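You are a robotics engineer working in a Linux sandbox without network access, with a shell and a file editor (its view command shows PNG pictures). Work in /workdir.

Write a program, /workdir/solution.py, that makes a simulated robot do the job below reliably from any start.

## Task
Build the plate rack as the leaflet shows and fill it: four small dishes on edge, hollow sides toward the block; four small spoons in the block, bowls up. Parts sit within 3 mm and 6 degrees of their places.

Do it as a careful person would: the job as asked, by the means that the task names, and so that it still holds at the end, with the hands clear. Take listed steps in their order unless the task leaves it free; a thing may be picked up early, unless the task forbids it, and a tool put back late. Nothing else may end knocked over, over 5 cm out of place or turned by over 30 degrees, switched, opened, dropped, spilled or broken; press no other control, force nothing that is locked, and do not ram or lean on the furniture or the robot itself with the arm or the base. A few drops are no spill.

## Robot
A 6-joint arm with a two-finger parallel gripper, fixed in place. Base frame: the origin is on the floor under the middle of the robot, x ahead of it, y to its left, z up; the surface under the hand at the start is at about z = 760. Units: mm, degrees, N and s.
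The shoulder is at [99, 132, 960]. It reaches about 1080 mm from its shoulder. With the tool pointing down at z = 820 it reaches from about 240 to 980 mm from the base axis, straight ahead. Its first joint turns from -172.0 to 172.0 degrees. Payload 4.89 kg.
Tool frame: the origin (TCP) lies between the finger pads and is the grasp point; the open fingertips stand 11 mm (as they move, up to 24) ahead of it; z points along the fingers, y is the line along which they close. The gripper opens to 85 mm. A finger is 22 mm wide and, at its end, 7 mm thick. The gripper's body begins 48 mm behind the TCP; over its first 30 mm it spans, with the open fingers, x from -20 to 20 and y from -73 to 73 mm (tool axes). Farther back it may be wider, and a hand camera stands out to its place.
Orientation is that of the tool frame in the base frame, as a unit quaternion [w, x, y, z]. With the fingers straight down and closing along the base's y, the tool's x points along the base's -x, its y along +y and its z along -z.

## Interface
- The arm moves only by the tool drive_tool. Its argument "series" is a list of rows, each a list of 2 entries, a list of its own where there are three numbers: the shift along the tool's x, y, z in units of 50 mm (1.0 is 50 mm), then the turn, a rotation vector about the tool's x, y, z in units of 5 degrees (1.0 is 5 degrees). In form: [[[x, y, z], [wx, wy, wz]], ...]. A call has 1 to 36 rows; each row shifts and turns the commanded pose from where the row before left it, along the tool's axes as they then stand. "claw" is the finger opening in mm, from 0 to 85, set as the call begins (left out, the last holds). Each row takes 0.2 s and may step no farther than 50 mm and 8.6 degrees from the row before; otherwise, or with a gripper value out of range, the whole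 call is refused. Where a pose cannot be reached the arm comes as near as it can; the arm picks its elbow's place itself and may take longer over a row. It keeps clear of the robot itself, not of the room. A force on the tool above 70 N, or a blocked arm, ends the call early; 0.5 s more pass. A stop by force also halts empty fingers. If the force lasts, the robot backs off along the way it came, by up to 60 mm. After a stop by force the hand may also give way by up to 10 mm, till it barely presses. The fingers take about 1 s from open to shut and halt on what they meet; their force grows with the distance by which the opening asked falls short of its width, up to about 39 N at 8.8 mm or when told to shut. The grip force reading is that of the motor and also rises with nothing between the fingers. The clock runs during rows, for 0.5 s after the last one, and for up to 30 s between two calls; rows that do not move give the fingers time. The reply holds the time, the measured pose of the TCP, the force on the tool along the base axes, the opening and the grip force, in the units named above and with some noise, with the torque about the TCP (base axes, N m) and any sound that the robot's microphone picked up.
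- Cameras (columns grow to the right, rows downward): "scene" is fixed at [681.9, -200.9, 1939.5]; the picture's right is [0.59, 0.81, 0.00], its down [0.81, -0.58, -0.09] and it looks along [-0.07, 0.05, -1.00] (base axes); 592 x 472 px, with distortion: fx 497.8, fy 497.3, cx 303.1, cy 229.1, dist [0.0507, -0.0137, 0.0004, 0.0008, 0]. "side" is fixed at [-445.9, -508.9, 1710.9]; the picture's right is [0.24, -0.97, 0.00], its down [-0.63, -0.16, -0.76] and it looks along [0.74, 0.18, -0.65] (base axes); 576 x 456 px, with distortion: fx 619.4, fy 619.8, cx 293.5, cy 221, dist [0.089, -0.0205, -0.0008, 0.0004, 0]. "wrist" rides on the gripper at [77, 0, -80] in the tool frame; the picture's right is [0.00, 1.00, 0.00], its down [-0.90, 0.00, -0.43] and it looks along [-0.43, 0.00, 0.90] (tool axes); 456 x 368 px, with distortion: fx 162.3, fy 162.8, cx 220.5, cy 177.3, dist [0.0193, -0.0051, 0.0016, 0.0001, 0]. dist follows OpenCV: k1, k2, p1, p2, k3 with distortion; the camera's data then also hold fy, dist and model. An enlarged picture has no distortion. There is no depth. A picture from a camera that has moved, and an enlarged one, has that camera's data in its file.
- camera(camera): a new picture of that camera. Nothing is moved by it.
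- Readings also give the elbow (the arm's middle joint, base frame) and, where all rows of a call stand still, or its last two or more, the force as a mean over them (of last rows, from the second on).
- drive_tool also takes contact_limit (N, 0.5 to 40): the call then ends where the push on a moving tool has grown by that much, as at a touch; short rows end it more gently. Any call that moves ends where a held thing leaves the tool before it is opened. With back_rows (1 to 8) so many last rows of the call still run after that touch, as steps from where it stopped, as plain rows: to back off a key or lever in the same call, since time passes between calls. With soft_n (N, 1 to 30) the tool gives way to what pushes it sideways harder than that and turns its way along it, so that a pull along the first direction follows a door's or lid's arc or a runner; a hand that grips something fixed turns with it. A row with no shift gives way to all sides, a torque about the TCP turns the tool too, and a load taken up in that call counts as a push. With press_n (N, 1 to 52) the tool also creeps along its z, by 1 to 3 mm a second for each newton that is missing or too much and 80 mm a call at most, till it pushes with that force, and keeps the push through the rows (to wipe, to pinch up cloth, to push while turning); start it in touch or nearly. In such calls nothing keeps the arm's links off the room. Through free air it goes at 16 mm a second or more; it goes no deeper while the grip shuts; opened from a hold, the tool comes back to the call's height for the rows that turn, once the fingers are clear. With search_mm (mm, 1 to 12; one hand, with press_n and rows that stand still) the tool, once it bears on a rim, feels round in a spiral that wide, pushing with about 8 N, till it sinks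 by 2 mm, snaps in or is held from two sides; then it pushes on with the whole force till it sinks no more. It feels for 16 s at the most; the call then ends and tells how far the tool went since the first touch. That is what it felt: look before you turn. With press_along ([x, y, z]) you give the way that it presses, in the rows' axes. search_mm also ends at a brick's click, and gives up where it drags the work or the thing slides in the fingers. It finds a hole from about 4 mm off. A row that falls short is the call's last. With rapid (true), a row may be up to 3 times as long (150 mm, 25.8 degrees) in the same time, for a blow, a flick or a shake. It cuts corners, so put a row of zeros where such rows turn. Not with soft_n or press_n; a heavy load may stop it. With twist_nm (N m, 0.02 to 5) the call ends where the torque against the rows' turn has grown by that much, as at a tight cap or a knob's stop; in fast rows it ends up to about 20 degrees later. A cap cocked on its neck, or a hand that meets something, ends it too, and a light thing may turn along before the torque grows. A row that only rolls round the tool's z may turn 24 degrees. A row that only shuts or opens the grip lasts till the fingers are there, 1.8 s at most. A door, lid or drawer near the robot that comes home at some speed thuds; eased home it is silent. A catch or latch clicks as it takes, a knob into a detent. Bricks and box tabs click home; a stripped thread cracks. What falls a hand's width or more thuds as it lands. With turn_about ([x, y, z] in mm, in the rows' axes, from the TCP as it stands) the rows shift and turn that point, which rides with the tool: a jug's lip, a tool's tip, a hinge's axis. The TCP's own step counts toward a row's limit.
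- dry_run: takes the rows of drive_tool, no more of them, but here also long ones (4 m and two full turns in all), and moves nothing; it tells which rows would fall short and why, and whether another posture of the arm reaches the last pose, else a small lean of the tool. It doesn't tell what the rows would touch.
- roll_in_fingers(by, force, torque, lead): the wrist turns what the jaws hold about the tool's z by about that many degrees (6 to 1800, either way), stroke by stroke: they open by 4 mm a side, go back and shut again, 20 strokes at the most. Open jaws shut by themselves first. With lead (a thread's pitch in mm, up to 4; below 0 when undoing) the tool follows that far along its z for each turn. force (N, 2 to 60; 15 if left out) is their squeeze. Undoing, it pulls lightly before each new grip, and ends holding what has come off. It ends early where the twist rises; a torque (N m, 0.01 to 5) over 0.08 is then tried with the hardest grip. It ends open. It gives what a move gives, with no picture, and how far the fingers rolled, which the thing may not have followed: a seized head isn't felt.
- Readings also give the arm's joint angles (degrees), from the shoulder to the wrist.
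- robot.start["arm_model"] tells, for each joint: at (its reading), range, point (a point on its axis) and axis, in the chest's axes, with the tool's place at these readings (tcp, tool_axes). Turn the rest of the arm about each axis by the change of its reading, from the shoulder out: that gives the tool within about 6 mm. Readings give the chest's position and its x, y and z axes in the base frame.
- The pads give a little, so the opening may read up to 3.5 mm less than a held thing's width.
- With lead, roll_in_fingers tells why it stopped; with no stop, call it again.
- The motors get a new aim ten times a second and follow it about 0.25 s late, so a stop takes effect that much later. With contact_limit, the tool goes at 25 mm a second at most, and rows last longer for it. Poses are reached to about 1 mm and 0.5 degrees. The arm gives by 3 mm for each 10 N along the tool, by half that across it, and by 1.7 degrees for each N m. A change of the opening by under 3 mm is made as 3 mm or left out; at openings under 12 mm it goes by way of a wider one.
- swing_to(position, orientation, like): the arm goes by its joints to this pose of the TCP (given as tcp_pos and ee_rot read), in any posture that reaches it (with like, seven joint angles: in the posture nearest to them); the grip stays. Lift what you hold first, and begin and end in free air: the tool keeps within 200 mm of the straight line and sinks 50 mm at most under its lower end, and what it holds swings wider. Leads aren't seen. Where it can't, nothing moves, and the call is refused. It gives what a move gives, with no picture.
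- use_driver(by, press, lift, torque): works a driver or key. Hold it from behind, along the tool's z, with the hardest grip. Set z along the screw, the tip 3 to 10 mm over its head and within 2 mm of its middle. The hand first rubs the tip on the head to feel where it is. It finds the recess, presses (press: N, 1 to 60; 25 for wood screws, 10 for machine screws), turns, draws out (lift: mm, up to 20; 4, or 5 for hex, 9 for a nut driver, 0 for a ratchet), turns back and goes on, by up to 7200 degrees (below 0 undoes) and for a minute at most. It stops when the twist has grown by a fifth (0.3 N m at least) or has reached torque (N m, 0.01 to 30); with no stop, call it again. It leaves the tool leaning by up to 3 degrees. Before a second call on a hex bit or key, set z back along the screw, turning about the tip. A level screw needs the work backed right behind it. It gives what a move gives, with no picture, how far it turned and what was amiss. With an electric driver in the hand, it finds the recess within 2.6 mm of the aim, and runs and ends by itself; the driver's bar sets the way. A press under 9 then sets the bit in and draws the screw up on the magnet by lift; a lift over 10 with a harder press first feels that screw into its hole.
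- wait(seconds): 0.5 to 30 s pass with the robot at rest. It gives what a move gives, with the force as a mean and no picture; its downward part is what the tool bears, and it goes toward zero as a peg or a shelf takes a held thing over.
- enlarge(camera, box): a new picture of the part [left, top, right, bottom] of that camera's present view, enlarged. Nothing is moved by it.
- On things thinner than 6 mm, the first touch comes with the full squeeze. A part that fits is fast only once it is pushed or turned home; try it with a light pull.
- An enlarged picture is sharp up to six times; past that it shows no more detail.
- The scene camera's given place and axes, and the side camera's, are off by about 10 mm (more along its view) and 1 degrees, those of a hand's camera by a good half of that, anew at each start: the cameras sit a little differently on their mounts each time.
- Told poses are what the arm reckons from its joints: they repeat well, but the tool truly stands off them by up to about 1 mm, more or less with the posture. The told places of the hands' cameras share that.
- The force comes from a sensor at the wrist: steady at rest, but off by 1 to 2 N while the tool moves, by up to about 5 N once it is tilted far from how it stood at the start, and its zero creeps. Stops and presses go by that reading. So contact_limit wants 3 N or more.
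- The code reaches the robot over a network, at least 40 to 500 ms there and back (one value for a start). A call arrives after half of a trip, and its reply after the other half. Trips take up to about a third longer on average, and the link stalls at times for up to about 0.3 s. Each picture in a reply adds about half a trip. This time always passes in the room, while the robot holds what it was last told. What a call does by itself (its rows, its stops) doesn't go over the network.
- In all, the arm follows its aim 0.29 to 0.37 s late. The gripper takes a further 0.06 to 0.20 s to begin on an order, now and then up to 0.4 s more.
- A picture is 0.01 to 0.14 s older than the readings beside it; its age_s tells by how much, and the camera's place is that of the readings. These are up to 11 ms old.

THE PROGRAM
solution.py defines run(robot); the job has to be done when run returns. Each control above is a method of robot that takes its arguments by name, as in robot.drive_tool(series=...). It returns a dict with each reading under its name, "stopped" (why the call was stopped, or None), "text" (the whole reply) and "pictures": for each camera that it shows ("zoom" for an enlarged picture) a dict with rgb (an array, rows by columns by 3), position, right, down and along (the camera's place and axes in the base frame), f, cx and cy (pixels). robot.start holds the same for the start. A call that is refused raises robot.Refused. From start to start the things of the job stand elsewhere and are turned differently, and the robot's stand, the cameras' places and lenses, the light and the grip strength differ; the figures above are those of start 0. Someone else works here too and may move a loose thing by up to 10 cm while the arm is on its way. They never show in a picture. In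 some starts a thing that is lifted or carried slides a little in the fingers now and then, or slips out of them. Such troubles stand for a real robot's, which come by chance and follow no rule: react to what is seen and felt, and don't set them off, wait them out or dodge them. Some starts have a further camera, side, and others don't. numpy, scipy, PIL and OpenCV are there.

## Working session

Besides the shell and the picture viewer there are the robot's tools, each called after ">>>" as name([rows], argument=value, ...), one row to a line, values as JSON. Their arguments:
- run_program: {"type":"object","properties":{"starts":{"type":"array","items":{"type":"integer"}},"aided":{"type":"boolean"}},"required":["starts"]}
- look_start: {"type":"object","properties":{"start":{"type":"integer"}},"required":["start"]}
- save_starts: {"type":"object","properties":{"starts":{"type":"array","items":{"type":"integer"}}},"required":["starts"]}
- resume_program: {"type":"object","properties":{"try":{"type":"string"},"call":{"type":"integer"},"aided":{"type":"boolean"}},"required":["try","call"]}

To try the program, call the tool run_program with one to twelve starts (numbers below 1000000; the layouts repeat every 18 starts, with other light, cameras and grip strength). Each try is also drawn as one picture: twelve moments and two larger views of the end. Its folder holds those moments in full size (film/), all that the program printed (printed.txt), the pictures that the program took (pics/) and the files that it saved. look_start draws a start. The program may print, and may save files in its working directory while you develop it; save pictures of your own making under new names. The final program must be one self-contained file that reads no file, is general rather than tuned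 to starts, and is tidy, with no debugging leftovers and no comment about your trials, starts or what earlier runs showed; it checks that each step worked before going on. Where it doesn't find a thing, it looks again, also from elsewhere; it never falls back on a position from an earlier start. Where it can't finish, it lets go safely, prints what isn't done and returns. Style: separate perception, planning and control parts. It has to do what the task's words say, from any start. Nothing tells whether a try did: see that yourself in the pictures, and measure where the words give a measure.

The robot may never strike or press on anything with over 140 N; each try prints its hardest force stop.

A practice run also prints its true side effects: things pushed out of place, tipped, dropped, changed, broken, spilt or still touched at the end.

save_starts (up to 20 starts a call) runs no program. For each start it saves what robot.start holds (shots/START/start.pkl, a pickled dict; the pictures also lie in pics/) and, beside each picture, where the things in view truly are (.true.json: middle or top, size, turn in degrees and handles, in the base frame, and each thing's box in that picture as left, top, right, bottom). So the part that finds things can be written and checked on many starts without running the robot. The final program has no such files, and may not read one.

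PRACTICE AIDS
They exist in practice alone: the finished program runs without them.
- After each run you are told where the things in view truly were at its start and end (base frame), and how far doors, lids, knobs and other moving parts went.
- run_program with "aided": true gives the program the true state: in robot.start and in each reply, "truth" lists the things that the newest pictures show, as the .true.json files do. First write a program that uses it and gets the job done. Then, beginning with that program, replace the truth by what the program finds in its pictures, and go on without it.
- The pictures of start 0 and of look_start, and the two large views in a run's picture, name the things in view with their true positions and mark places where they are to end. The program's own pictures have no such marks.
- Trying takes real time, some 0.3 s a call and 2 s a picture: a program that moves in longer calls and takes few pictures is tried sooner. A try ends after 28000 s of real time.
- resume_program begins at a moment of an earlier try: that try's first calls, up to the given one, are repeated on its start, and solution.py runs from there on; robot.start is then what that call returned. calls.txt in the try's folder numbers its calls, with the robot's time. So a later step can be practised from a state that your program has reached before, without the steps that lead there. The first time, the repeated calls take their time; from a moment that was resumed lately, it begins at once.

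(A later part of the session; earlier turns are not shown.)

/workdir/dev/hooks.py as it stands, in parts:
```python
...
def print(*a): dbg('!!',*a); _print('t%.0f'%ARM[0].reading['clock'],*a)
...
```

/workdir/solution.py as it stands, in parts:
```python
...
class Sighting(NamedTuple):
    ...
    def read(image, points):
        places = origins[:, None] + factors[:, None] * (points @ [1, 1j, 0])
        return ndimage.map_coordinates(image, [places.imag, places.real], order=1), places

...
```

>>> run_program(starts=[123,124,125,126,127,128,129,130,131,132,133,134])

```text
start 123: the program ran to its end; ended at 1941 s after 1099 calls; force stops 0; side effects: none; picture: runs/057_start123/film.png
truly, at the start (base frame, mm): plate rack base middle [629.0, -259.0, 776.0], turned -136.0 degrees; wire divider middle [500.0, -420.0, 833.0], turned -135.0 degrees; wire divider middle [477.0, -442.0, 833.0], turned -135.0 degrees; wire divider middle [454.0, -465.0, 833.0], turned -135.0 degrees; wire divider middle [432.0, -488.0, 833.0], turned -135.0 degrees; wire divider middle [409.0, -510.0, 833.0], turned -135.0 degrees; small steel dish middle [907.0, 73.0, 777.0], turned 45.0 degrees; small steel dish middle [789.0, -44.0, 777.0], turned 45.0 degrees; small steel dish middle [1071.0, -60.0, 777.0], turned -24.0 degrees; small steel dish middle [906.0, -161.0, 777.0], turned 45.0 degrees; spoon block middle [373.0, -373.0, 798.0], turned -45.0 degrees; small steel spoon middle [353.0, -499.0, 778.0], turned -135.0 degrees; small steel spoon middle [331.0, -522.0, 778.0], turned -135.0 degrees; small steel spoon middle [308.0, -545.0, 778.0], turned -135.0 degrees; small steel spoon middle [286.0, -567.0, 778.0], turned -135.0 degrees;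 small blue board middle [385.0, -477.0, 771.0], turned -135.0 degrees
truly, at the end (base frame, mm): plate rack base middle [629.0, -260.0, 776.0], turned -137.0 degrees; wire divider middle [722.0, -172.0, 831.0], turned -137.0 degrees; wire divider middle [700.0, -193.0, 831.0], turned -137.0 degrees; wire divider middle [679.0, -213.0, 831.0], turned -137.0 degrees; wire divider middle [657.0, -234.0, 831.0], turned -137.0 degrees; wire divider middle [631.0, -259.0, 831.0], turned -137.0 degrees; small steel dish middle [690.0, -198.0, 850.0], turned -44.0 degrees; small steel dish middle [647.0, -240.0, 850.0], turned -44.0 degrees; small steel dish middle [712.0, -178.0, 850.0], turned -113.0 degrees; small steel dish middle [671.0, -222.0, 849.0], turned -46.0 degrees; spoon block middle [564.0, -322.0, 810.0], turned 44.0 degrees; small steel spoon middle [598.0, -357.0, 864.0], turned -136.0 degrees; small steel spoon middle [576.0, -335.0, 864.0], turned -136.0 degrees; small steel spoon middle [556.0, -313.0, 864.0], turned -137.0 degrees; small steel spoon middle [535.0, -292.0, 864.0], turned -136.0 degrees; plate rack leaflet middle [732.0, -449.0, 893.0], turned -135.0 degrees
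t1260 Dish: the arm was stopped: stopped in row 36: the held thing left the tool; the commanded pose is now the measured one.

start 124: the program ran to its end; ended at 1864 s after 990 calls; force stops 0; side effects: none; picture: runs/057_start124/film.png
truly, at the start (base frame, mm): plate rack base middle [625.0, -332.0, 776.0], turned -134.0 degrees; wire divider middle [500.0, -490.0, 833.0], turned -135.0 degrees; wire divider middle [477.0, -513.0, 833.0], turned -135.0 degrees; wire divider middle [454.0, -536.0, 833.0], turned -135.0 degrees; wire divider middle [432.0, -558.0, 833.0], turned -135.0 degrees; wire divider middle [409.0, -581.0, 833.0], turned -135.0 degrees; small steel dish middle [928.0, 7.0, 777.0], turned 37.0 degrees; small steel dish middle [795.0, -93.0, 777.0], turned 37.0 degrees; small steel dish middle [1028.0, -126.0, 777.0], turned 37.0 degrees; small steel dish middle [954.0, -294.0, 775.0], turned -147.0 degrees; spoon block middle [373.0, -443.0, 798.0], turned -45.0 degrees; small steel spoon middle [354.0, -570.0, 778.0], turned -135.0 degrees; small steel spoon middle [331.0, -593.0, 778.0], turned -135.0 degrees; small steel spoon middle [308.0, -615.0, 778.0], turned -135.0 degrees; small steel spoon middle [286.0, -638.0, 778.0], turned -135.0 degrees
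truly, at the end (base frame, mm): plate rack base middle [625.0, -332.0, 776.0], turned -134.0 degrees; wire divider middle [714.0, -241.0, 831.0], turned -134.0 degrees; wire divider middle [693.0, -262.0, 831.0], turned -134.0 degrees; wire divider middle [673.0, -284.0, 831.0], turned -134.0 degrees; wire divider middle [652.0, -305.0, 831.0], turned -134.0 degrees; wire divider middle [627.0, -331.0, 831.0], turned -134.0 degrees; small steel dish middle [707.0, -250.0, 849.0], turned -42.0 degrees; small steel dish middle [645.0, -315.0, 850.0], turned -48.0 degrees; small steel dish middle [684.0, -270.0, 849.0], turned -47.0 degrees; small steel dish middle [664.0, -292.0, 849.0], turned 137.0 degrees; spoon block middle [562.0, -397.0, 810.0], turned 46.0 degrees; small steel spoon middle [597.0, -430.0, 864.0], turned -134.0 degrees; small steel spoon middle [574.0, -408.0, 864.0], turned -133.0 degrees; small steel spoon middle [554.0, -388.0, 864.0], turned -134.0 degrees; small steel spoon middle [532.0, -369.0, 864.0], turned -134.0 degrees; plate rack leaflet middle [732.0, -520.0, 893.0], turned -135.0 degrees

start 125: the program ran to its end; ended at 1552 s after 991 calls; force stops 0; side effects: none; picture: runs/057_start125/film.png
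truly, at the start (base frame, mm): plate rack base middle [538.0, -295.0, 776.0], turned -133.0 degrees; wire divider middle [394.0, -455.0, 833.0], turned -135.0 degrees; wire divider middle [371.0, -478.0, 833.0], turned -135.0 degrees; wire divider middle [348.0, -500.0, 833.0], turned -135.0 degrees; wire divider middle [326.0, -523.0, 833.0], turned -135.0 degrees; wire divider middle [303.0, -545.0, 833.0], turned -135.0 degrees; small steel dish middle [799.0, 35.0, 777.0], turned 46.0 degrees; small steel dish middle [685.0, -85.0, 777.0], turned 46.0 degrees; small steel dish middle [1003.0, -38.0, 776.0], turned -98.0 degrees; small steel dish middle [805.0, -200.0, 777.0], turned 46.0 degrees; spoon block middle [266.0, -408.0, 798.0], turned -45.0 degrees; small steel spoon middle [247.0, -535.0, 778.0], turned -135.0 degrees; small steel spoon middle [225.0, -557.0, 778.0], turned -135.0 degrees; small steel spoon middle [202.0, -580.0, 778.0], turned -135.0 degrees; small steel spoon middle [180.0, -603.0, 778.0], turned -135.0 degrees; plate rack leaflet middle [632.0, -482.0, 893.0], turned -135.0 degrees
truly, at the end (base frame, mm): plate rack base middle [539.0, -295.0, 776.0], turned -133.0 degrees; wire divider middle [627.0, -202.0, 831.0], turned -133.0 degrees; wire divider middle [606.0, -224.0, 831.0], turned -133.0 degrees; wire divider middle [586.0, -246.0, 831.0], turned -133.0 degrees; wire divider middle [565.0, -268.0, 831.0], turned -133.0 degrees; wire divider middle [542.0, -292.0, 831.0], turned -134.0 degrees; small steel dish middle [597.0, -231.0, 849.0], turned -40.0 degrees; small steel dish middle [556.0, -275.0, 850.0], turned -40.0 degrees; small steel dish middle [617.0, -209.0, 850.0], turned 137.0 degrees; small steel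 dish middle [578.0, -254.0, 849.0], turned -36.0 degrees; spoon block middle [477.0, -361.0, 810.0], turned 47.0 degrees; small steel spoon middle [513.0, -394.0, 864.0], turned -133.0 degrees; small steel spoon middle [489.0, -373.0, 864.0], turned -134.0 degrees; small steel spoon middle [467.0, -351.0, 864.0], turned -134.0 degrees; small steel spoon middle [446.0, -331.0, 864.0], turned -133.0 degrees; plate rack leaflet middle [632.0, -482.0, 893.0], turned -135.0 degrees

start 126: the program ran to its end; ended at 1415 s after 962 calls; force stops 0; side effects: none; picture: runs/057_start126/film.png
truly, at the start (base frame, mm): plate rack base middle [606.0, -216.0, 776.0], turned -131.0 degrees; wire divider middle [464.0, -384.0, 833.0], turned -135.0 degrees; wire divider middle [442.0, -407.0, 833.0], turned -135.0 degrees; wire divider middle [419.0, -429.0, 833.0], turned -135.0 degrees; wire divider middle [396.0, -452.0, 833.0], turned -135.0 degrees; wire divider middle [374.0, -475.0, 833.0], turned -135.0 degrees; small steel dish middle [868.0, 112.0, 777.0], turned 47.0 degrees; small steel dish middle [755.0, -10.0, 777.0], turned 47.0 degrees; small steel dish middle [1042.0, 26.0, 777.0], turned 57.0 degrees; small steel dish middle [877.0, -122.0, 777.0], turned 47.0 degrees; spoon block middle [386.0, -321.0, 798.0], turned -48.0 degrees; small steel spoon middle [318.0, -464.0, 778.0], turned -135.0 degrees; small steel spoon middle [296.0, -487.0, 778.0], turned -135.0 degrees; small steel spoon middle [273.0, -509.0, 778.0], turned -135.0 degrees; small steel spoon middle [250.0, -532.0, 778.0], turned -135.0 degrees; lid middle [279.0, -781.0, 997.0], turned 45.0 degrees
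truly, at the end (base frame, mm): plate rack base middle [607.0, -216.0, 776.0], turned -132.0 degrees; wire divider middle [692.0, -120.0, 831.0], turned -132.0 degrees; wire divider middle [672.0, -143.0, 831.0], turned -132.0 degrees; wire divider middle [652.0, -165.0, 831.0], turned -132.0 degrees; wire divider middle [632.0, -188.0, 831.0], turned -132.0 degrees; wire divider middle [610.0, -212.0, 831.0], turned -132.0 degrees; small steel dish middle [663.0, -150.0, 849.0], turned -39.0 degrees; small steel dish middle [623.0, -195.0, 849.0], turned -39.0 degrees; small steel dish middle [685.0, -130.0, 850.0], turned -42.0 degrees; small steel dish middle [644.0, -174.0, 849.0], turned -40.0 degrees; spoon block middle [546.0, -283.0, 810.0], turned 48.0 degrees; small steel spoon middle [579.0, -314.0, 864.0], turned -131.0 degrees; small steel spoon middle [558.0, -295.0, 864.0], turned -131.0 degrees; small steel spoon middle [537.0, -274.0, 864.0], turned -132.0 degrees; small steel spoon middle [515.0, -255.0, 864.0], turned -132.0 degrees; plate rack leaflet middle [696.0, -413.0, 893.0], turned -135.0 degrees

start 127: the program ran to its end; ended at 1348 s after 956 calls; force stops 0; side effects: none; picture: runs/057_start127/film.png
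truly, at the start (base frame, mm): plate rack base middle [533.0, -216.0, 776.0], turned -138.0 degrees; wire divider middle [394.0, -384.0, 833.0], turned -135.0 degrees; wire divider middle [371.0, -407.0, 833.0], turned -135.0 degrees; wire divider middle [348.0, -430.0, 833.0], turned -135.0 degrees; wire divider middle [326.0, -452.0, 833.0], turned -135.0 degrees; wire divider middle [303.0, -475.0, 833.0], turned -135.0 degrees; small steel dish middle [800.0, 118.0, 777.0], turned 54.0 degrees; small steel dish middle [702.0, -15.0, 777.0], turned 54.0 degrees; small steel dish middle [995.0, 7.0, 777.0], turned 132.0 degrees; small steel dish middle [836.0, -114.0, 777.0], turned 54.0 degrees; spoon block middle [267.0, -337.0, 798.0], turned -45.0 degrees; small steel spoon middle [247.0, -464.0, 778.0], turned -135.0 degrees; small steel spoon middle [225.0, -487.0, 778.0], turned -135.0 degrees; small steel spoon middle [202.0, -509.0, 778.0], turned -135.0 degrees; small steel spoon middle [180.0, -532.0, 778.0], turned -135.0 degrees; large blue board middle [818.0, 2.0, 764.0], turned -126.0 degrees
truly, at the end (base frame, mm): plate rack base middle [534.0, -216.0, 776.0], turned -139.0 degrees; wire divider middle [630.0, -132.0, 831.0], turned -139.0 degrees; wire divider middle [607.0, -152.0, 831.0], turned -139.0 degrees; wire divider middle [585.0, -171.0, 831.0], turned -139.0 degrees; wire divider middle [562.0, -191.0, 831.0], turned -139.0 degrees; wire divider middle [536.0, -215.0, 831.0], turned -139.0 degrees; small steel dish middle [598.0, -159.0, 850.0], turned -45.0 degrees; small steel dish middle [554.0, -200.0, 849.0], turned -44.0 degrees; small steel dish middle [622.0, -141.0, 850.0], turned 4.0 degrees; small steel dish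 middle [576.0, -179.0, 850.0], turned -37.0 degrees; spoon block middle [466.0, -276.0, 810.0], turned 41.0 degrees; small steel spoon middle [497.0, -312.0, 864.0], turned -139.0 degrees; small steel spoon middle [477.0, -289.0, 864.0], turned -139.0 degrees; small steel spoon middle [459.0, -267.0, 864.0], turned -139.0 degrees; small steel spoon middle [435.0, -241.0, 864.0], turned -139.0 degrees; plate rack leaflet middle [625.0, -414.0, 893.0], turned -135.0 degrees
t1345 Spoon: the arm fell short.

start 128: the program ran to its end; ended at 1893 s after 1390 calls; force stops 0; side effects: none; picture: runs/057_start128/film.png
truly, at the start (base frame, mm): plate rack base middle [526.0, -202.0, 776.0], turned -144.0 degrees; wire divider middle [394.0, -384.0, 833.0], turned -135.0 degrees; wire divider middle [371.0, -407.0, 833.0], turned -135.0 degrees; wire divider middle [348.0, -429.0, 833.0], turned -135.0 degrees; wire divider middle [326.0, -452.0, 833.0], turned -135.0 degrees; wire divider middle [303.0, -475.0, 833.0], turned -135.0 degrees; small steel dish middle [800.0, 118.0, 777.0], turned 45.0 degrees; small steel dish middle [683.0, 0.0, 777.0], turned 45.0 degrees; small steel dish middle [1005.0, 10.0, 777.0], turned -126.0 degrees; small steel dish middle [859.0, -168.0, 777.0], turned 48.0 degrees; spoon block middle [267.0, -337.0, 798.0], turned -45.0 degrees; small steel spoon middle [248.0, -464.0, 778.0], turned -135.0 degrees; small steel spoon middle [225.0, -487.0, 778.0], turned -135.0 degrees; small steel spoon middle [202.0, -509.0, 778.0], turned -135.0 degrees; small steel spoon middle [180.0, -532.0, 778.0], turned -135.0 degrees; plate rack leaflet middle [617.0, -425.0, 893.0], turned -136.0 degrees
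truly, at the end (base frame, mm): plate rack base middle [526.0, -203.0, 776.0], turned -144.0 degrees; wire divider middle [630.0, -128.0, 831.0], turned -144.0 degrees; wire divider middle [605.0, -145.0, 831.0], turned -144.0 degrees; wire divider middle [581.0, -163.0, 831.0], turned -144.0 degrees; wire divider middle [557.0, -181.0, 831.0], turned -144.0 degrees; wire divider middle [530.0, -200.0, 831.0], turned -144.0 degrees; small steel dish middle [595.0, -152.0, 849.0], turned -52.0 degrees; small steel dish middle [546.0, -186.0, 850.0], turned -51.0 degrees; small steel dish middle [621.0, -136.0, 849.0], turned 127.0 degrees; small steel dish middle [571.0, -169.0, 849.0], turned -51.0 degrees; spoon block middle [453.0, -255.0, 810.0], turned 36.0 degrees; small steel spoon middle [481.0, -294.0, 864.0], turned -144.0 degrees; small steel spoon middle [461.0, -267.0, 864.0], turned -144.0 degrees; small steel spoon middle [428.0, -222.0, 864.0], turned -144.0 degrees; small steel spoon middle [445.0, -246.0, 864.0], turned -144.0 degrees; plate rack leaflet middle [617.0, -425.0, 893.0], turned -136.0 degrees
t615 Block: the arm fell short.
t1241 Spoon: the arm was stopped: stopped in row 26: the held thing left the tool; the commanded pose is now the measured one.
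t1421 Spoon: the fingers met something beside it.

start 129: the program ran to its end; ended at 2020 s after 1252 calls; force stops 0; side effects: none; picture: runs/057_start129/film.png
truly, at the start (base frame, mm): plate rack base middle [544.0, -233.0, 776.0], turned -135.0 degrees; wire divider middle [394.0, -384.0, 833.0], turned -135.0 degrees; wire divider middle [371.0, -407.0, 833.0], turned -135.0 degrees; wire divider middle [348.0, -430.0, 833.0], turned -135.0 degrees; wire divider middle [326.0, -452.0, 833.0], turned -135.0 degrees; wire divider middle [303.0, -475.0, 833.0], turned -135.0 degrees; small steel dish middle [811.0, 118.0, 777.0], turned 46.0 degrees; small steel dish middle [696.0, -1.0, 777.0], turned 46.0 degrees; small steel dish middle [986.0, -35.0, 777.0], turned -113.0 degrees; small steel dish middle [838.0, -145.0, 777.0], turned 53.0 degrees; spoon block middle [341.0, -253.0, 796.0], turned -66.0 degrees; small steel spoon middle [247.0, -464.0, 778.0], turned -135.0 degrees; small steel spoon middle [225.0, -487.0, 778.0], turned -135.0 degrees; small steel spoon middle [202.0, -509.0, 778.0], turned -135.0 degrees; small steel spoon middle [180.0, -532.0, 778.0], turned -135.0 degrees; plate rack leaflet middle [625.0, -414.0, 893.0], turned -135.0 degrees
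truly, at the end (base frame, mm): plate rack base middle [545.0, -234.0, 776.0], turned -135.0 degrees; wire divider middle [636.0, -144.0, 831.0], turned -135.0 degrees; wire divider middle [614.0, -165.0, 831.0], turned -135.0 degrees; wire divider middle [593.0, -186.0, 831.0], turned -135.0 degrees; wire divider middle [572.0, -207.0, 831.0], turned -135.0 degrees; wire divider middle [548.0, -230.0, 831.0], turned -135.0 degrees; small steel dish middle [607.0, -174.0, 850.0], turned 134.0 degrees; small steel dish middle [562.0, -214.0, 849.0], turned -42.0 degrees; small steel dish middle [627.0, -151.0, 849.0], turned 136.0 degrees; small steel dish middle [584.0, -193.0, 849.0], turned -39.0 degrees; spoon block middle [481.0, -297.0, 810.0], turned -135.0 degrees; small steel spoon middle [515.0, -332.0, 864.0], turned -135.0 degrees; small steel spoon middle [490.0, -308.0, 864.0], turned -135.0 degrees; small steel spoon middle [473.0, -289.0, 864.0], turned -135.0 degrees; small steel spoon middle [451.0, -267.0, 864.0], turned -135.0 degrees; plate rack leaflet middle [625.0, -414.0, 893.0], turned -135.0 degrees
t615 Divider: it is not in the fingers as it should be.
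t1225 Dish: the arm was stopped: stopped in row 15: the held thing left the tool; the commanded pose is now the measured one.

start 130: the program ran to its end; ended at 2851 s after 1955 calls; force stops 0; side effects: none; picture: runs/057_start130/film.png
truly, at the start (base frame, mm): plate rack base middle [651.0, -339.0, 776.0], turned -135.0 degrees; wire divider middle [500.0, -490.0, 833.0], turned -135.0 degrees; wire divider middle [477.0, -513.0, 833.0], turned -135.0 degrees; wire divider middle [454.0, -536.0, 833.0], turned -135.0 degrees; wire divider middle [432.0, -558.0, 833.0], turned -135.0 degrees; wire divider middle [409.0, -581.0, 833.0], turned -135.0 degrees; small steel dish middle [926.0, 21.0, 777.0], turned 43.0 degrees; small steel dish middle [804.0, -92.0, 777.0], turned 43.0 degrees; small steel dish middle [1085.0, -74.0, 777.0], turned -145.0 degrees; small steel dish middle [957.0, -231.0, 777.0], turned 52.0 degrees; spoon block middle [491.0, -296.0, 790.0], turned 101.0 degrees; small steel spoon middle [354.0, -570.0, 778.0], turned -135.0 degrees; small steel spoon middle [331.0, -593.0, 778.0], turned -135.0 degrees; small steel spoon middle [308.0, -615.0, 778.0], turned -135.0 degrees; small steel spoon middle [286.0, -638.0, 778.0], turned -135.0 degrees; small blue board middle [385.0, -548.0, 771.0], turned -135.0 degrees
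truly, at the end (base frame, mm): plate rack base middle [650.0, -340.0, 776.0], turned -135.0 degrees; wire divider middle [741.0, -249.0, 831.0], turned -135.0 degrees; wire divider middle [720.0, -271.0, 831.0], turned -135.0 degrees; wire divider middle [698.0, -291.0, 831.0], turned -135.0 degrees; wire divider middle [677.0, -313.0, 831.0], turned -135.0 degrees; wire divider middle [652.0, -338.0, 831.0], turned -135.0 degrees; small steel dish middle [711.0, -278.0, 849.0], turned -42.0 degrees; small steel dish middle [667.0, -320.0, 850.0], turned -38.0 degrees; small steel dish middle [733.0, -257.0, 849.0], turned 134.0 degrees; small steel dish middle [690.0, -300.0, 849.0], turned -41.0 degrees; spoon block middle [586.0, -403.0, 810.0], turned 45.0 degrees; small steel spoon middle [621.0, -437.0, 864.0], turned -135.0 degrees; small steel spoon middle [599.0, -416.0, 864.0], turned -135.0 degrees; small steel spoon middle [577.0, -395.0, 864.0], turned -135.0 degrees; small steel spoon middle [553.0, -371.0, 864.0], turned -135.0 degrees; plate rack leaflet middle [732.0, -520.0, 893.0], turned -135.0 degrees
t648 Block: it is no longer where it was seen.
t887 Dish: it is not seen to sit well in the fingers.
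t1093 Dish: it is not seen to sit well in the fingers.
t1289 Dish: it is not seen to sit well in the fingers.
t1611 Dish: it is not seen to sit well in the fingers.
t1928 Dish: it is not in the fingers as it should be.
t2119 Dish: it is not seen to sit well in the fingers.

start 131: the program ran to its end; ended at 1876 s after 1127 calls; force stops 0; side effects: none; picture: runs/057_start131/film.png
truly, at the start (base frame, mm): plate rack base middle [644.0, -330.0, 776.0], turned -137.0 degrees; wire divider middle [500.0, -490.0, 833.0], turned -135.0 degrees; wire divider middle [477.0, -513.0, 833.0], turned -135.0 degrees; wire divider middle [454.0, -536.0, 833.0], turned -135.0 degrees; wire divider middle [432.0, -558.0, 833.0], turned -135.0 degrees; wire divider middle [409.0, -581.0, 833.0], turned -135.0 degrees; small steel dish middle [929.0, 10.0, 777.0], turned 46.0 degrees; small steel dish middle [814.0, -109.0, 777.0], turned 46.0 degrees; small steel dish middle [1048.0, -105.0, 777.0], turned 46.0 degrees; small steel dish middle [985.0, -289.0, 776.0], turned -141.0 degrees; spoon block middle [381.0, -416.0, 798.0], turned 162.0 degrees; small steel spoon middle [354.0, -570.0, 778.0], turned -135.0 degrees; small steel spoon middle [331.0, -593.0, 778.0], turned -135.0 degrees; small steel spoon middle [308.0, -615.0, 778.0], turned -135.0 degrees; small steel spoon middle [286.0, -638.0, 778.0], turned -135.0 degrees; small blue board middle [385.0, -548.0, 771.0], turned -135.0 degrees
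truly, at the end (base frame, mm): plate rack base middle [643.0, -329.0, 776.0], turned -138.0 degrees; wire divider middle [738.0, -243.0, 831.0], turned -138.0 degrees; wire divider middle [716.0, -263.0, 831.0], turned -138.0 degrees; wire divider middle [694.0, -284.0, 831.0], turned -138.0 degrees; wire divider middle [672.0, -304.0, 831.0], turned -138.0 degrees; wire divider middle [647.0, -326.0, 831.0], turned -138.0 degrees; small steel dish middle [706.0, -270.0, 849.0], turned -44.0 degrees; small steel dish middle [662.0, -310.0, 850.0], turned -45.0 degrees; small steel dish middle [728.0, -249.0, 850.0], turned -47.0 degrees; small steel dish middle [684.0, -290.0, 850.0], turned 134.0 degrees; spoon block middle [577.0, -390.0, 810.0], turned -138.0 degrees; small steel spoon middle [608.0, -426.0, 864.0], turned -138.0 degrees; small steel spoon middle [587.0, -403.0, 864.0], turned -138.0 degrees; small steel spoon middle [569.0, -382.0, 864.0], turned -138.0 degrees; small steel spoon middle [546.0, -355.0, 864.0], turned -138.0 degrees; plate rack leaflet middle [732.0, -520.0, 893.0], turned -135.0 degrees
t822 Dish: the arm was stopped: stopped in row 4: the held thing left the tool; the commanded pose is now the measured one.

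start 132: the program ran to its end; ended at 1706 s after 1242 calls; force stops 0; side effects: none; picture: runs/057_start132/film.png
truly, at the start (base frame, mm): plate rack base middle [509.0, -269.0, 776.0], turned -135.0 degrees; wire divider middle [358.0, -420.0, 833.0], turned -135.0 degrees; wire divider middle [336.0, -442.0, 833.0], turned -135.0 degrees; wire divider middle [313.0, -465.0, 833.0], turned -135.0 degrees; wire divider middle [290.0, -487.0, 833.0], turned -135.0 degrees; wire divider middle [268.0, -510.0, 833.0], turned -135.0 degrees; small steel dish middle [765.0, 74.0, 777.0], turned 45.0 degrees; small steel dish middle [648.0, -44.0, 777.0], turned 45.0 degrees; small steel dish middle [938.0, -47.0, 777.0], turned 80.0 degrees; small steel dish middle [798.0, -208.0, 777.0], turned -124.0 degrees; spoon block middle [344.0, -240.0, 790.0], turned 110.0 degrees; small steel spoon middle [212.0, -499.0, 778.0], turned -135.0 degrees; small steel spoon middle [190.0, -522.0, 778.0], turned -135.0 degrees; small steel spoon middle [167.0, -545.0, 778.0], turned -135.0 degrees; small steel spoon middle [144.0, -567.0, 778.0], turned -135.0 degrees; small blue board middle [244.0, -477.0, 771.0], turned -135.0 degrees
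truly, at the end (base frame, mm): plate rack base middle [511.0, -266.0, 776.0], turned -137.0 degrees; wire divider middle [604.0, -178.0, 831.0], turned -137.0 degrees; wire divider middle [582.0, -199.0, 831.0], turned -137.0 degrees; wire divider middle [560.0, -220.0, 831.0], turned -137.0 degrees; wire divider middle [539.0, -240.0, 831.0], turned -137.0 degrees; wire divider middle [515.0, -263.0, 831.0], turned -137.0 degrees; small steel dish middle [573.0, -207.0, 849.0], turned -45.0 degrees; small steel dish middle [529.0, -247.0, 850.0], turned -43.0 degrees; small steel dish middle [595.0, -186.0, 849.0], turned -43.0 degrees; small steel dish middle [552.0, -227.0, 849.0], turned 140.0 degrees; spoon block middle [446.0, -328.0, 810.0], turned 43.0 degrees; small steel spoon middle [480.0, -363.0, 864.0], turned -137.0 degrees; small steel spoon middle [459.0, -342.0, 864.0], turned -137.0 degrees; small steel spoon middle [439.0, -319.0, 864.0], turned -137.0 degrees; small steel spoon middle [415.0, -294.0, 864.0], turned -137.0 degrees; plate rack leaflet middle [590.0, -449.0, 893.0], turned -135.0 degrees
t638 Block: it is no longer where it was seen.
t1171 Dish: the arm was stopped: stopped in row 25: the held thing left the tool; the commanded pose is now the measured one.

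start 133: the program ran to its end; ended at 2210 s after 1228 calls; force stops 0; side effects: none; picture: runs/057_start133/film.png
truly, at the start (base frame, mm): plate rack base middle [580.0, -269.0, 776.0], turned -135.0 degrees; wire divider middle [429.0, -420.0, 833.0], turned -135.0 degrees; wire divider middle [406.0, -442.0, 833.0], turned -135.0 degrees; wire divider middle [384.0, -465.0, 833.0], turned -135.0 degrees; wire divider middle [361.0, -487.0, 833.0], turned -135.0 degrees; wire divider middle [338.0, -510.0, 833.0], turned -135.0 degrees; small steel dish middle [852.0, 81.0, 777.0], turned 40.0 degrees; small steel dish middle [724.0, -25.0, 777.0], turned 40.0 degrees; small steel dish middle [1025.0, -77.0, 777.0], turned -34.0 degrees; small steel dish middle [831.0, -152.0, 777.0], turned 40.0 degrees; spoon block middle [315.0, -332.0, 798.0], turned -64.0 degrees; small steel spoon middle [283.0, -499.0, 778.0], turned -135.0 degrees; small steel spoon middle [260.0, -522.0, 778.0], turned -135.0 degrees; small steel spoon middle [238.0, -545.0, 778.0], turned -135.0 degrees; small steel spoon middle [215.0, -567.0, 778.0], turned -135.0 degrees; plate rack leaflet middle [661.0, -449.0, 893.0], turned -135.0 degrees
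truly, at the end (base frame, mm): plate rack base middle [580.0, -269.0, 776.0], turned -135.0 degrees; wire divider middle [671.0, -179.0, 831.0], turned -135.0 degrees; wire divider middle [649.0, -200.0, 831.0], turned -135.0 degrees; wire divider middle [628.0, -221.0, 831.0], turned -135.0 degrees; wire divider middle [607.0, -242.0, 831.0], turned -135.0 degrees; wire divider middle [581.0, -267.0, 831.0], turned -135.0 degrees; small steel dish middle [643.0, -210.0, 850.0], turned -44.0 degrees; small steel dish middle [620.0, -230.0, 849.0], turned -43.0 degrees; small steel dish middle [663.0, -188.0, 849.0], turned -62.0 degrees; small steel dish middle [597.0, -249.0, 850.0], turned -44.0 degrees; spoon block middle [516.0, -332.0, 810.0], turned 45.0 degrees; small steel spoon middle [550.0, -367.0, 864.0], turned -135.0 degrees; small steel spoon middle [525.0, -343.0, 864.0], turned -135.0 degrees; small steel spoon middle [507.0, -324.0, 864.0], turned -135.0 degrees; small steel spoon middle [486.0, -303.0, 864.0], turned -135.0 degrees; plate rack leaflet middle [661.0, -449.0, 893.0], turned -135.0 degrees
t836 Dish: it is no longer where it was seen.
t1362 Dish: the arm was stopped: stopped in row 22: the held thing left the tool; the commanded pose is now the measured one.

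start 134: the program ran to its end; ended at 2197 s after 1252 calls; force stops 0; side effects: none; picture: runs/057_start134/film.png
truly, at the start (base frame, mm): plate rack base middle [615.0, -163.0, 776.0], turned -135.0 degrees; wire divider middle [464.0, -314.0, 833.0], turned -135.0 degrees; wire divider middle [442.0, -336.0, 833.0], turned -135.0 degrees; wire divider middle [419.0, -359.0, 833.0], turned -135.0 degrees; wire divider middle [396.0, -381.0, 833.0], turned -135.0 degrees; wire divider middle [374.0, -404.0, 833.0], turned -135.0 degrees; small steel dish middle [880.0, 183.0, 777.0], turned 45.0 degrees; small steel dish middle [762.0, 67.0, 777.0], turned 45.0 degrees; small steel dish middle [1053.0, 85.0, 777.0], turned 61.0 degrees; small steel dish middle [878.0, -51.0, 777.0], turned 45.0 degrees; spoon block middle [463.0, -136.0, 790.0], turned -38.0 degrees; small steel spoon middle [318.0, -393.0, 778.0], turned -135.0 degrees; small steel spoon middle [296.0, -416.0, 778.0], turned -135.0 degrees; small steel spoon middle [273.0, -439.0, 778.0], turned -135.0 degrees; small steel spoon middle [250.0, -461.0, 778.0], turned -135.0 degrees; large blue board middle [879.0, 66.0, 764.0], turned -135.0 degrees
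truly, at the end (base frame, mm): plate rack base middle [617.0, -166.0, 776.0], turned -138.0 degrees; wire divider middle [711.0, -79.0, 831.0], turned -138.0 degrees; wire divider middle [689.0, -100.0, 831.0], turned -138.0 degrees; wire divider middle [667.0, -120.0, 831.0], turned -138.0 degrees; wire divider middle [645.0, -140.0, 831.0], turned -138.0 degrees; wire divider middle [619.0, -165.0, 831.0], turned -138.0 degrees; small steel dish middle [679.0, -106.0, 850.0], turned -49.0 degrees; small steel dish middle [635.0, -147.0, 850.0], turned -45.0 degrees; small steel dish middle [701.0, -86.0, 850.0], turned -48.0 degrees; small steel dish middle [659.0, -128.0, 849.0], turned -46.0 degrees; spoon block middle [550.0, -226.0, 810.0], turned 42.0 degrees; small steel spoon middle [583.0, -262.0, 864.0], turned -138.0 degrees; small steel spoon middle [562.0, -240.0, 864.0], turned -137.0 degrees; small steel spoon middle [542.0, -217.0, 864.0], turned -138.0 degrees; small steel spoon middle [522.0, -194.0, 864.0], turned -138.0 degrees; plate rack leaflet middle [718.0, -324.0, 893.0], turned -135.0 degrees
t1133 Dish: it is not in the fingers as it should be.
t1499 Dish: the arm was stopped: stopped in row 27: the held thing left the tool; the commanded pose is now the measured one.
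```

```bash
cd /workdir; cat src/[0-9]*.py > solution.py; python3 - <<'E'
import glob,re
for f in sorted(glob.glob('runs/057*/debug.txt')):
    L=open(f).read().split('\n'); print(f)
    for i,l in enumerate(L):
        if '== take dish' in l:
            out=[]
            for m in L[i+1:i+14]:
                if '==' in m: out.append(m.split('==')[1][:22]); break
                if ' grip ' in m: out.append(m.split()[0]+' '+re.sub(r'\[.*\]','',m[m.index('grip'):]).replace(' F ','').strip())
                if ' load [' in m: out.append(m[m.index('load'):m.index('load')+17])
                if 'confirm' in m: c=m[m.index('['):]
            print('  ',l.split()[0],l[l.index('z ['):][:45].replace('  ',' '),'|',' | '.join(out))
E
```

```text
runs/057_start123/debug.txt
   t826 z [ 0.08 -0.74 -0.67] at [-8. 77. 11.] | t836 grip 7.5  w 11.6 g 19.6 | t841 grip 4.4  w 9.2 g 17.9 | t845 grip 0  w 6.8 g 33.3 | load [98] q0.58 [ |  deliver dish w 2.0 
   t947 z [ 0.37 -0.64 -0.67] at [-39. 67. 11.] | t957 grip 7.5  w 11.9 g 20.0 | t961 grip 4.4  w 9.2 g 21.5 | t966 grip 0  w 7.1 g 27.1 | load [106] q0.66  |  deliver dish w 2.0 
   t1079 z [ 0.08 -0.74 -0.67] at [-8. 77. 11.] | t1096 grip 7.5  w 11.6 g 19.8 | t1100 grip 4.4  w 9.2 g 18.9 | t1106 grip 0  w 6.8 g 33.6 | load [114] q0.71  |  deliver dish w 2.0 
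   t1221 z [ 0.5 -0.55 -0.67] at [-52. 57. 11.] | t1234 grip 7.5  w 11.6 g 17.8 | t1239 grip 4.4  w 8.8 g 20.4 | t1244 grip 0  w 6.8 g 33.8 | load [122] q0.89  |  deliver dish w 2.0 
   t1452 z [-0.23 0.71 -0.67] at [ 24. -73. 11.] | t1464 grip 7.5  w 9.9 g 19.9 | t1469 grip 4.4  w 8.2 g 20.8 | t1473 grip 0  w 6.5 g 31.2 | load [153] q0.61  |  deliver dish w 2.0 
runs/057_start124/debug.txt
   t930 z [ 0.73 -0.15 -0.67] at [-75. 16. 11.] | t940 grip 7.5  w 8.1 g 4.2 | t948 grip 0  w 8.1 g 3.9 | load [102] q0.60  |  deliver dish w 2.0 
   t1056 z [ 0.08 -0.74 -0.67] at [-8. 77. 11.] | t1068 grip 7.5  w 10.0 g 20.5 | t1072 grip 4.4  w 7.5 g 22.5 | t1081 grip 0  w 6.0 g 18.0 | load [110] q0.93  |  deliver dish w 2.0 
   t1200 z [ 0.68 -0.3 -0.67] at [-70. 31. 11.] | t1215 grip 7.5  w 9.2 g 18.4 | t1219 grip 4.4  w 7.2 g 20.2 | t1228 grip 0  w 6.0 g 16.8 | load [118] q0.79  |  deliver dish w 2.0 
   t1345 z [ 0.08 -0.74 -0.67] at [-8. 77. 11.] | t1355 grip 7.5  w 9.6 g 18.7 | t1360 grip 4.4  w 7.5 g 21.8 | t1369 grip 0  w 6.0 g 18.7 | load [126] q0.71  |  deliver dish w 2.0 
runs/057_start125/debug.txt
   t754 z [ 0.08 -0.74 -0.67] at [-8. 77. 11.] | t762 grip 7.5  w 10.8 g 18.7 | t767 grip 4.4  w 7.9 g 30.8 | t770 grip 0  w 6.5 g 25.9 | load [105] q0.57  |  deliver dish w 1.9 
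   t860 z [-0.23 -0.71 -0.67] at [24. 73. 11.] | t872 grip 7.5  w 10.8 g 17.5 | t876 grip 4.4  w 8.4 g 29.4 | t879 grip 0  w 6.5 g 22.7 | load [113] q0.66  |  deliver dish w 1.9 
   t966 z [ 0.08 -0.74 -0.67] at [-8. 77. 11.] | t980 grip 7.5  w 10.1 g 20.3 | t984 grip 4.4  w 7.9 g 25.9 | t992 grip 0  w 6.0 g 20.7 | load [121] q0.71  |  deliver dish w 1.9 
   t1098 z [ 0.73 -0.15 -0.67] at [-75. 16. 11.] | t1111 grip 7.5  w 10.1 g 19.7 | t1115 grip 4.4  w 7.7 g 26.0 | t1123 grip 0  w 6.0 g 21.7 | load [130] q0.84  |  deliver dish w 1.9 
runs/057_start126/debug.txt
   t667 z [ 0.08 -0.74 -0.67] at [-8. 77. 11.] | t679 grip 7.5  w 10.3 g 17.6 | t682 grip 4.4  w 7.9 g 17.9 | t686 grip 0  w 6.5 g 21.4 | load [98] q0.64 [ |  deliver dish w 1.9 
   t777 z [ 0.23 -0.71 -0.67] at [-24. 73. 11.] | t788 grip 7.5  w 10.3 g 16.5 | t791 grip 4.4  w 8.4 g 18.7 | t794 grip 0  w 6.8 g 22.7 | load [106] q0.46  |  deliver dish w 1.9 
   t889 z [ 0.08 -0.74 -0.67] at [-8. 77. 11.] | t898 grip 7.5  w 10.0 g 19.3 | t901 grip 4.4  w 7.9 g 18.1 | t905 grip 0  w 6.5 g 23.3 | load [114] q0.71  |  deliver dish w 1.9 
   t1005 z [ 0.5 -0.55 -0.67] at [-52. 57. 11.] | t1019 grip 7.5  w 10.3 g 18.3 | t1023 grip 4.4  w 7.9 g 24.1 | t1026 grip 0  w 6.5 g 20.0 | load [122] q0.76  |  deliver dish w 1.9 
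runs/057_start127/debug.txt
   t637 z [ 0.08 -0.74 -0.67] at [-8. 77. 11.] | t648 grip 7.5  w 8.4 g 13.1 | t652 grip 4.4  w 4.1 g 28.6 | t655 grip 0  w 3.5 g 27.2 | load [99] q0.70 [ |  deliver dish w 2.4 
   t732 z [-0.23 -0.71 -0.67] at [24. 73. 11.] | t740 grip 7.5  w 9.7 g 17.2 | t745 grip 4.4  w 6.8 g 29.1 | t748 grip 0  w 5.7 g 26.6 | load [107] q0.78  |  deliver dish w 1.9 
   t826 z [ 0.23 -0.71 -0.67] at [-24. 73. 11.] | t835 grip 7.5  w 9.7 g 18.1 | t839 grip 4.4  w 6.8 g 30.3 | t842 grip 0  w 5.1 g 28.3 | load [115] q0.74  |  deliver dish w 1.9 
   t924 z [ 0.5 -0.55 -0.67] at [-52. 57. 11.] | t933 grip 7.5  w 10.5 g 18.3 | t937 grip 4.4  w 6.8 g 29.5 | t940 grip 0  w 5.1 g 27.3 | load [123] q0.93  |  deliver dish w 1.9 
runs/057_start128/debug.txt
   t739 z [ 0.08 -0.74 -0.67] at [-8. 77. 11.] | t749 grip 7.5  w 10.1 g 17.6 | t753 grip 4.4  w 8.2 g 30.0 | t756 grip 0  w 6.2 g 25.7 | load [121] q0.58  |  deliver dish w 2.0 
   t846 z [ 0.08 -0.74 -0.67] at [-8. 77. 11.] | t858 grip 7.5  w 10.1 g 20.6 | t862 grip 4.4  w 7.4 g 24.1 | t870 grip 0  w 5.9 g 20.2 | load [129] q0.79  |  deliver dish w 2.0 
   t946 z [ 0.23 -0.71 -0.67] at [-24. 73. 11.] | t954 grip 7.5  w 10.1 g 17.8 | t958 grip 4.4  w 8.2 g 29.0 | t962 grip 0  w 5.9 g 24.1 | load [137] q0.78  |  deliver dish w 2.0 
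   t1042 z [ 0.5 -0.55 -0.67] at [-52. 57. 11.] | t1051 grip 7.5  w 10.9 g 18.4 | t1055 grip 4.4  w 8.2 g 21.0 | t1059 grip 0  w 5.9 g 34.4 | load [145] q0.89  |  deliver dish w 2.0 
runs/057_start129/debug.txt
   t978 z [ 0.08 -0.74 -0.67] at [-8. 77. 11.] | t989 grip 7.5  w 9.6 g 18.7 | t994 grip 4.4  w 7.7 g 20.3 | t998 grip 0  w 6.1 g 30.7 | load [128] q0.55  |  deliver dish w 1.9 
   t1087 z [-0.08 -0.74 -0.67] at [ 8. 77. 11.] | t1096 grip 7.5  w 9.6 g 18.6 | t1101 grip 4.4  w 7.7 g 19.7 | t1106 grip 0  w 6.1 g 30.9 | load [136] q0.52  |  deliver dish w 1.9 
   t1197 z [ 0.23 -0.71 -0.67] at [-24. 73. 11.] | t1207 grip 7.5  w 9.6 g 17.9 | t1211 grip 4.4  w 7.7 g 17.9 | t1215 grip 0  w 6.1 g 24.3 | load [144] q0.71  |  deliver dish w 1.9 
   t1402 z [ 0.23 0.71 -0.67] at [-24. -73. 11.] | t1412 grip 7.5  w 9.6 g 20.7 | t1416 grip 4.4  w 7.0 g 27.5 | t1420 grip 0  w 5.8 g 25.1 | load [175] q0.71  |  deliver dish w 1.9 
   t1508 z [ 0.5 -0.55 -0.67] at [-52. 57. 11.] | t1517 grip 7.5  w 10.2 g 18.6 | t1523 grip 4.4  w 7.7 g 18.8 | t1527 grip 0  w 5.8 g 30.3 | load [183] q0.88  |  deliver dish w 1.9 
runs/057_start130/debug.txt
   t868 z [ 0.08 -0.74 -0.67] at [-8. 77. 11.] | t880 grip 7.5  w 12.0 g 0.1 stopped in row 1: the held thing left the tool; th | t882 grip 0  w 3.6 g 23.6 | load [124] q0.00  |  recover dish w 2.4 #9
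   t1073 z [-0.23 -0.71 -0.67] at [24. 73. 11.] | t1082 grip 7.5  w 9.6 g 15.3 | t1086 grip 4.4  w 4.3 g 0.1 | t1088 grip 0  w 2.4 g 22.6 | load [156] q0.00  |  recover dish w 1.6 #1
   t1269 z [-0.6 -0.44 -0.67] at [62. 45. 11.] | t1278 grip 7.5  w 9.6 g 15.7 | t1282 grip 4.4  w 4.0 g 0.3 | t1284 grip 0  w 3.1 g 24.1 | load [187] q0.04  |  recover dish w 2.4 #1
   t1469 z [-0.6 -0.44 -0.67] at [62. 45. 11.] | t1478 grip 7.5  w 9.6 g 18.1 | t1482 grip 4.4  w 6.8 g 25.5 | t1486 grip 0  w 5.5 g 24.0 | load [219] q0.65  |  deliver dish w 1.9 
   t1591 z [ 0.37 -0.64 -0.67] at [-39. 67. 11.] | t1599 grip 7.5  w 9.2 g 19.3 | t1603 grip 4.4  w 3.1 g 23.8 | t1606 grip 0  w 2.9 g 23.1 | load [227] q0.00  |  recover dish w 2.4 #1
   t1791 z [ 0.08 -0.74 -0.67] at [-8. 77. 11.] | t1801 grip 7.5  w 9.6 g 18.9 | t1806 grip 4.4  w 7.6 g 24.3 | t1809 grip 0  w 6.0 g 20.7 | load [257] q0.86  |  deliver dish w 1.9 
   t1909 z [ 0.08 -0.74 -0.67] at [-8. 77. 11.] | t1918 grip 7.5  w 9.6 g 14.5 | t1922 grip 4.4  w 4.0 g 0.0 | t1924 grip 0  w 0.0 g 22.2 |  recover dish w 0.0 #1
   t2099 z [ 0.5 -0.55 -0.67] at [-52. 57. 11.] | t2107 grip 7.5  w 6.8 g 11.7 | t2114 grip 0  w 6.8 g 11.7 | load [295] q0.01  |  recover dish w 2.4 #2
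   t2304 z [ 0.08 -0.74 -0.67] at [-8. 77. 11.] | t2317 grip 7.5  w 9.6 g 18.7 | t2321 grip 4.4  w 7.2 g 25.6 | t2324 grip 0  w 5.5 g 23.0 | load [327] q0.70  |  deliver dish w 1.9 
   t2414 z [ 0.5 -0.55 -0.67] at [-52. 57. 11.] | t2424 grip 7.5  w 10.3 g 18.4 | t2427 grip 4.4  w 7.9 g 19.4 | t2431 grip 0  w 6.0 g 23.7 | load [335] q0.83  |  deliver dish w 1.9 
runs/057_start131/debug.txt
   t795 z [-0.08 -0.74 -0.67] at [ 8. 77. 11.] | t806 grip 7.5  w 9.9 g 19.1 | t811 grip 4.4  w 7.5 g 18.5 | t815 grip 0  w 6.0 g 30.0 | load [98] q0.63 [ |  deliver dish w 2.1 
   t1010 z [ 0.08 -0.74 -0.67] at [-8. 77. 11.] | t1024 grip 7.5  w 9.9 g 18.8 | t1029 grip 4.4  w 7.5 g 18.4 | t1034 grip 0  w 6.0 g 30.2 | load [129] q0.82  |  deliver dish w 2.1 
   t1130 z [ 0.23 -0.71 -0.67] at [-24. 73. 11.] | t1145 grip 7.5  w 9.6 g 21.1 | t1149 grip 4.4  w 7.5 g 26.4 | t1152 grip 0  w 6.0 g 23.4 | load [137] q0.86  |  deliver dish w 2.1 
   t1262 z [ 0.08 -0.74 -0.67] at [-8. 77. 11.] | t1273 grip 7.5  w 9.9 g 18.3 | t1278 grip 4.4  w 7.5 g 25.6 | t1282 grip 0  w 6.0 g 22.7 | load [145] q0.65  |  deliver dish w 2.1 
   t1397 z [ 0.5 -0.55 -0.67] at [-52. 57. 11.] | t1411 grip 7.5  w 9.9 g 18.4 | t1416 grip 4.4  w 7.5 g 25.4 | t1420 grip 0  w 6.0 g 22.0 | load [153] q0.73  |  deliver dish w 2.1 
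runs/057_start132/debug.txt
   t838 z [ 0.08 -0.74 -0.67] at [-8. 77. 11.] | t846 grip 7.5  w 10.4 g 7.0 | t848 grip 0  w 9.9 g 17.9 | load [128] q0.61  |  deliver dish w 2.0 
   t931 z [-0.08 -0.74 -0.67] at [ 8. 77. 11.] | t948 grip 7.5  w 10.4 g 4.1 | t950 grip 0  w 9.9 g 18.5 | load [136] q0.61  |  deliver dish w 2.0 
   t1031 z [ 0.23 -0.71 -0.67] at [-24. 73. 11.] | t1047 grip 7.5  w 10.7 g 5.0 | t1050 grip 0  w 10.4 g 18.4 | load [144] q0.68  |  deliver dish w 2.0 
   t1145 z [ 0.08 -0.74 -0.67] at [-8. 77. 11.] | t1159 grip 7.5  w 11.3 g 6.9 | t1161 grip 0  w 11.3 g 20.9 | load [152] q0.59  |  deliver dish w 2.0 
   t1326 z [-0.6 -0.44 -0.67] at [62. 45. 11.] | t1334 grip 7.5  w 10.7 g 6.8 | t1336 grip 0  w 10.4 g 18.5 | load [183] q0.54  |  deliver dish w 2.0 
runs/057_start133/debug.txt
   t835 z [-0.23 -0.71 -0.67] at [24. 73. 11.] |  recover dish w 16.4 #
   t1047 z [-0.23 -0.71 -0.67] at [24. 73. 11.] | t1057 grip 7.5  w 10.0 g 22.0 | t1062 grip 4.4  w 8.0 g 28.6 | t1066 grip 0  w 6.4 g 24.1 | load [128] q0.78  |  deliver dish w 2.0 
   t1185 z [-0.08 -0.74 -0.67] at [ 8. 77. 11.] | t1197 grip 7.5  w 9.6 g 17.2 | t1202 grip 4.4  w 7.6 g 22.7 | t1210 grip 0  w 6.0 g 16.9 | load [138] q0.63  |  deliver dish w 2.0 
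   t1326 z [ 0.08 -0.74 -0.67] at [-8. 77. 11.] | t1337 grip 7.5  w 9.6 g 17.2 | t1342 grip 4.4  w 7.6 g 20.8 | t1351 grip 0  w 6.0 g 16.7 | load [146] q0.78  |  deliver dish w 2.0 
   t1562 z [ 0.6  0.44 -0.67] at [-62. -45. 11.] | t1572 grip 7.5  w 10.4 g 21.7 | t1577 grip 4.4  w 8.0 g 26.9 | t1586 grip 0  w 6.4 g 22.0 | load [177] q0.85  |  deliver dish w 2.0 
   t1707 z [ 0.5 -0.55 -0.67] at [-52. 57. 11.] | t1717 grip 7.5  w 11.2 g 19.5 | t1723 grip 4.4  w 8.0 g 32.1 | t1727 grip 0  w 6.0 g 26.7 | load [186] q0.89  |  deliver dish w 2.0 
runs/057_start134/debug.txt
   t856 z [ 0.08 -0.74 -0.67] at [-8. 77. 11.] | t867 grip 7.5  w 11.2 g 18.3 | t872 grip 4.4  w 8.6 g 24.9 | t881 grip 0  w 6.8 g 18.0 | load [102] q0.55  |  deliver dish w 2.2 
   t986 z [ 0.23 -0.71 -0.67] at [-24. 73. 11.] | t1001 grip 7.5  w 10.1 g 18.0 | t1006 grip 4.4  w 7.9 g 17.8 | t1011 grip 0  w 6.5 g 25.7 | load [110] q0.49  |  deliver dish w 2.2 
   t1106 z [ 0.23 -0.71 -0.67] at [-24. 73. 11.] | t1119 grip 7.5  w 10.8 g 20.3 | t1124 grip 4.4  w 8.3 g 19.7 | t1129 grip 0  w 6.5 g 29.2 |  recover dish w 0.0 #9
   t1334 z [ 0.74 -0.  -0.67] at [-77.  0. 11.] | t1344 grip 7.5  w 11.2 g 17.8 | t1349 grip 4.4  w 8.6 g 24.0 | t1358 grip 0  w 6.8 g 18.2 | load [148] q0.70  |  deliver dish w 2.2 
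   t1460 z [ 0.6 -0.44 -0.67] at [-62. 45. 11.] | t1477 grip 7.5  w 11.2 g 18.0 | t1482 grip 4.4  w 9.4 g 24.0 | t1486 grip 0  w 6.8 g 32.7 | load [156] q0.74  |  deliver dish w 2.2 
   t1687 z [-0.23 -0.71 -0.67] at [24. 73. 11.] | t1699 grip 7.5  w 11.2 g 17.6 | t1704 grip 4.4  w 8.6 g 25.7 | t1713 grip 0  w 6.8 g 19.7 | load [187] q0.59  |  deliver dish w 2.2 
```

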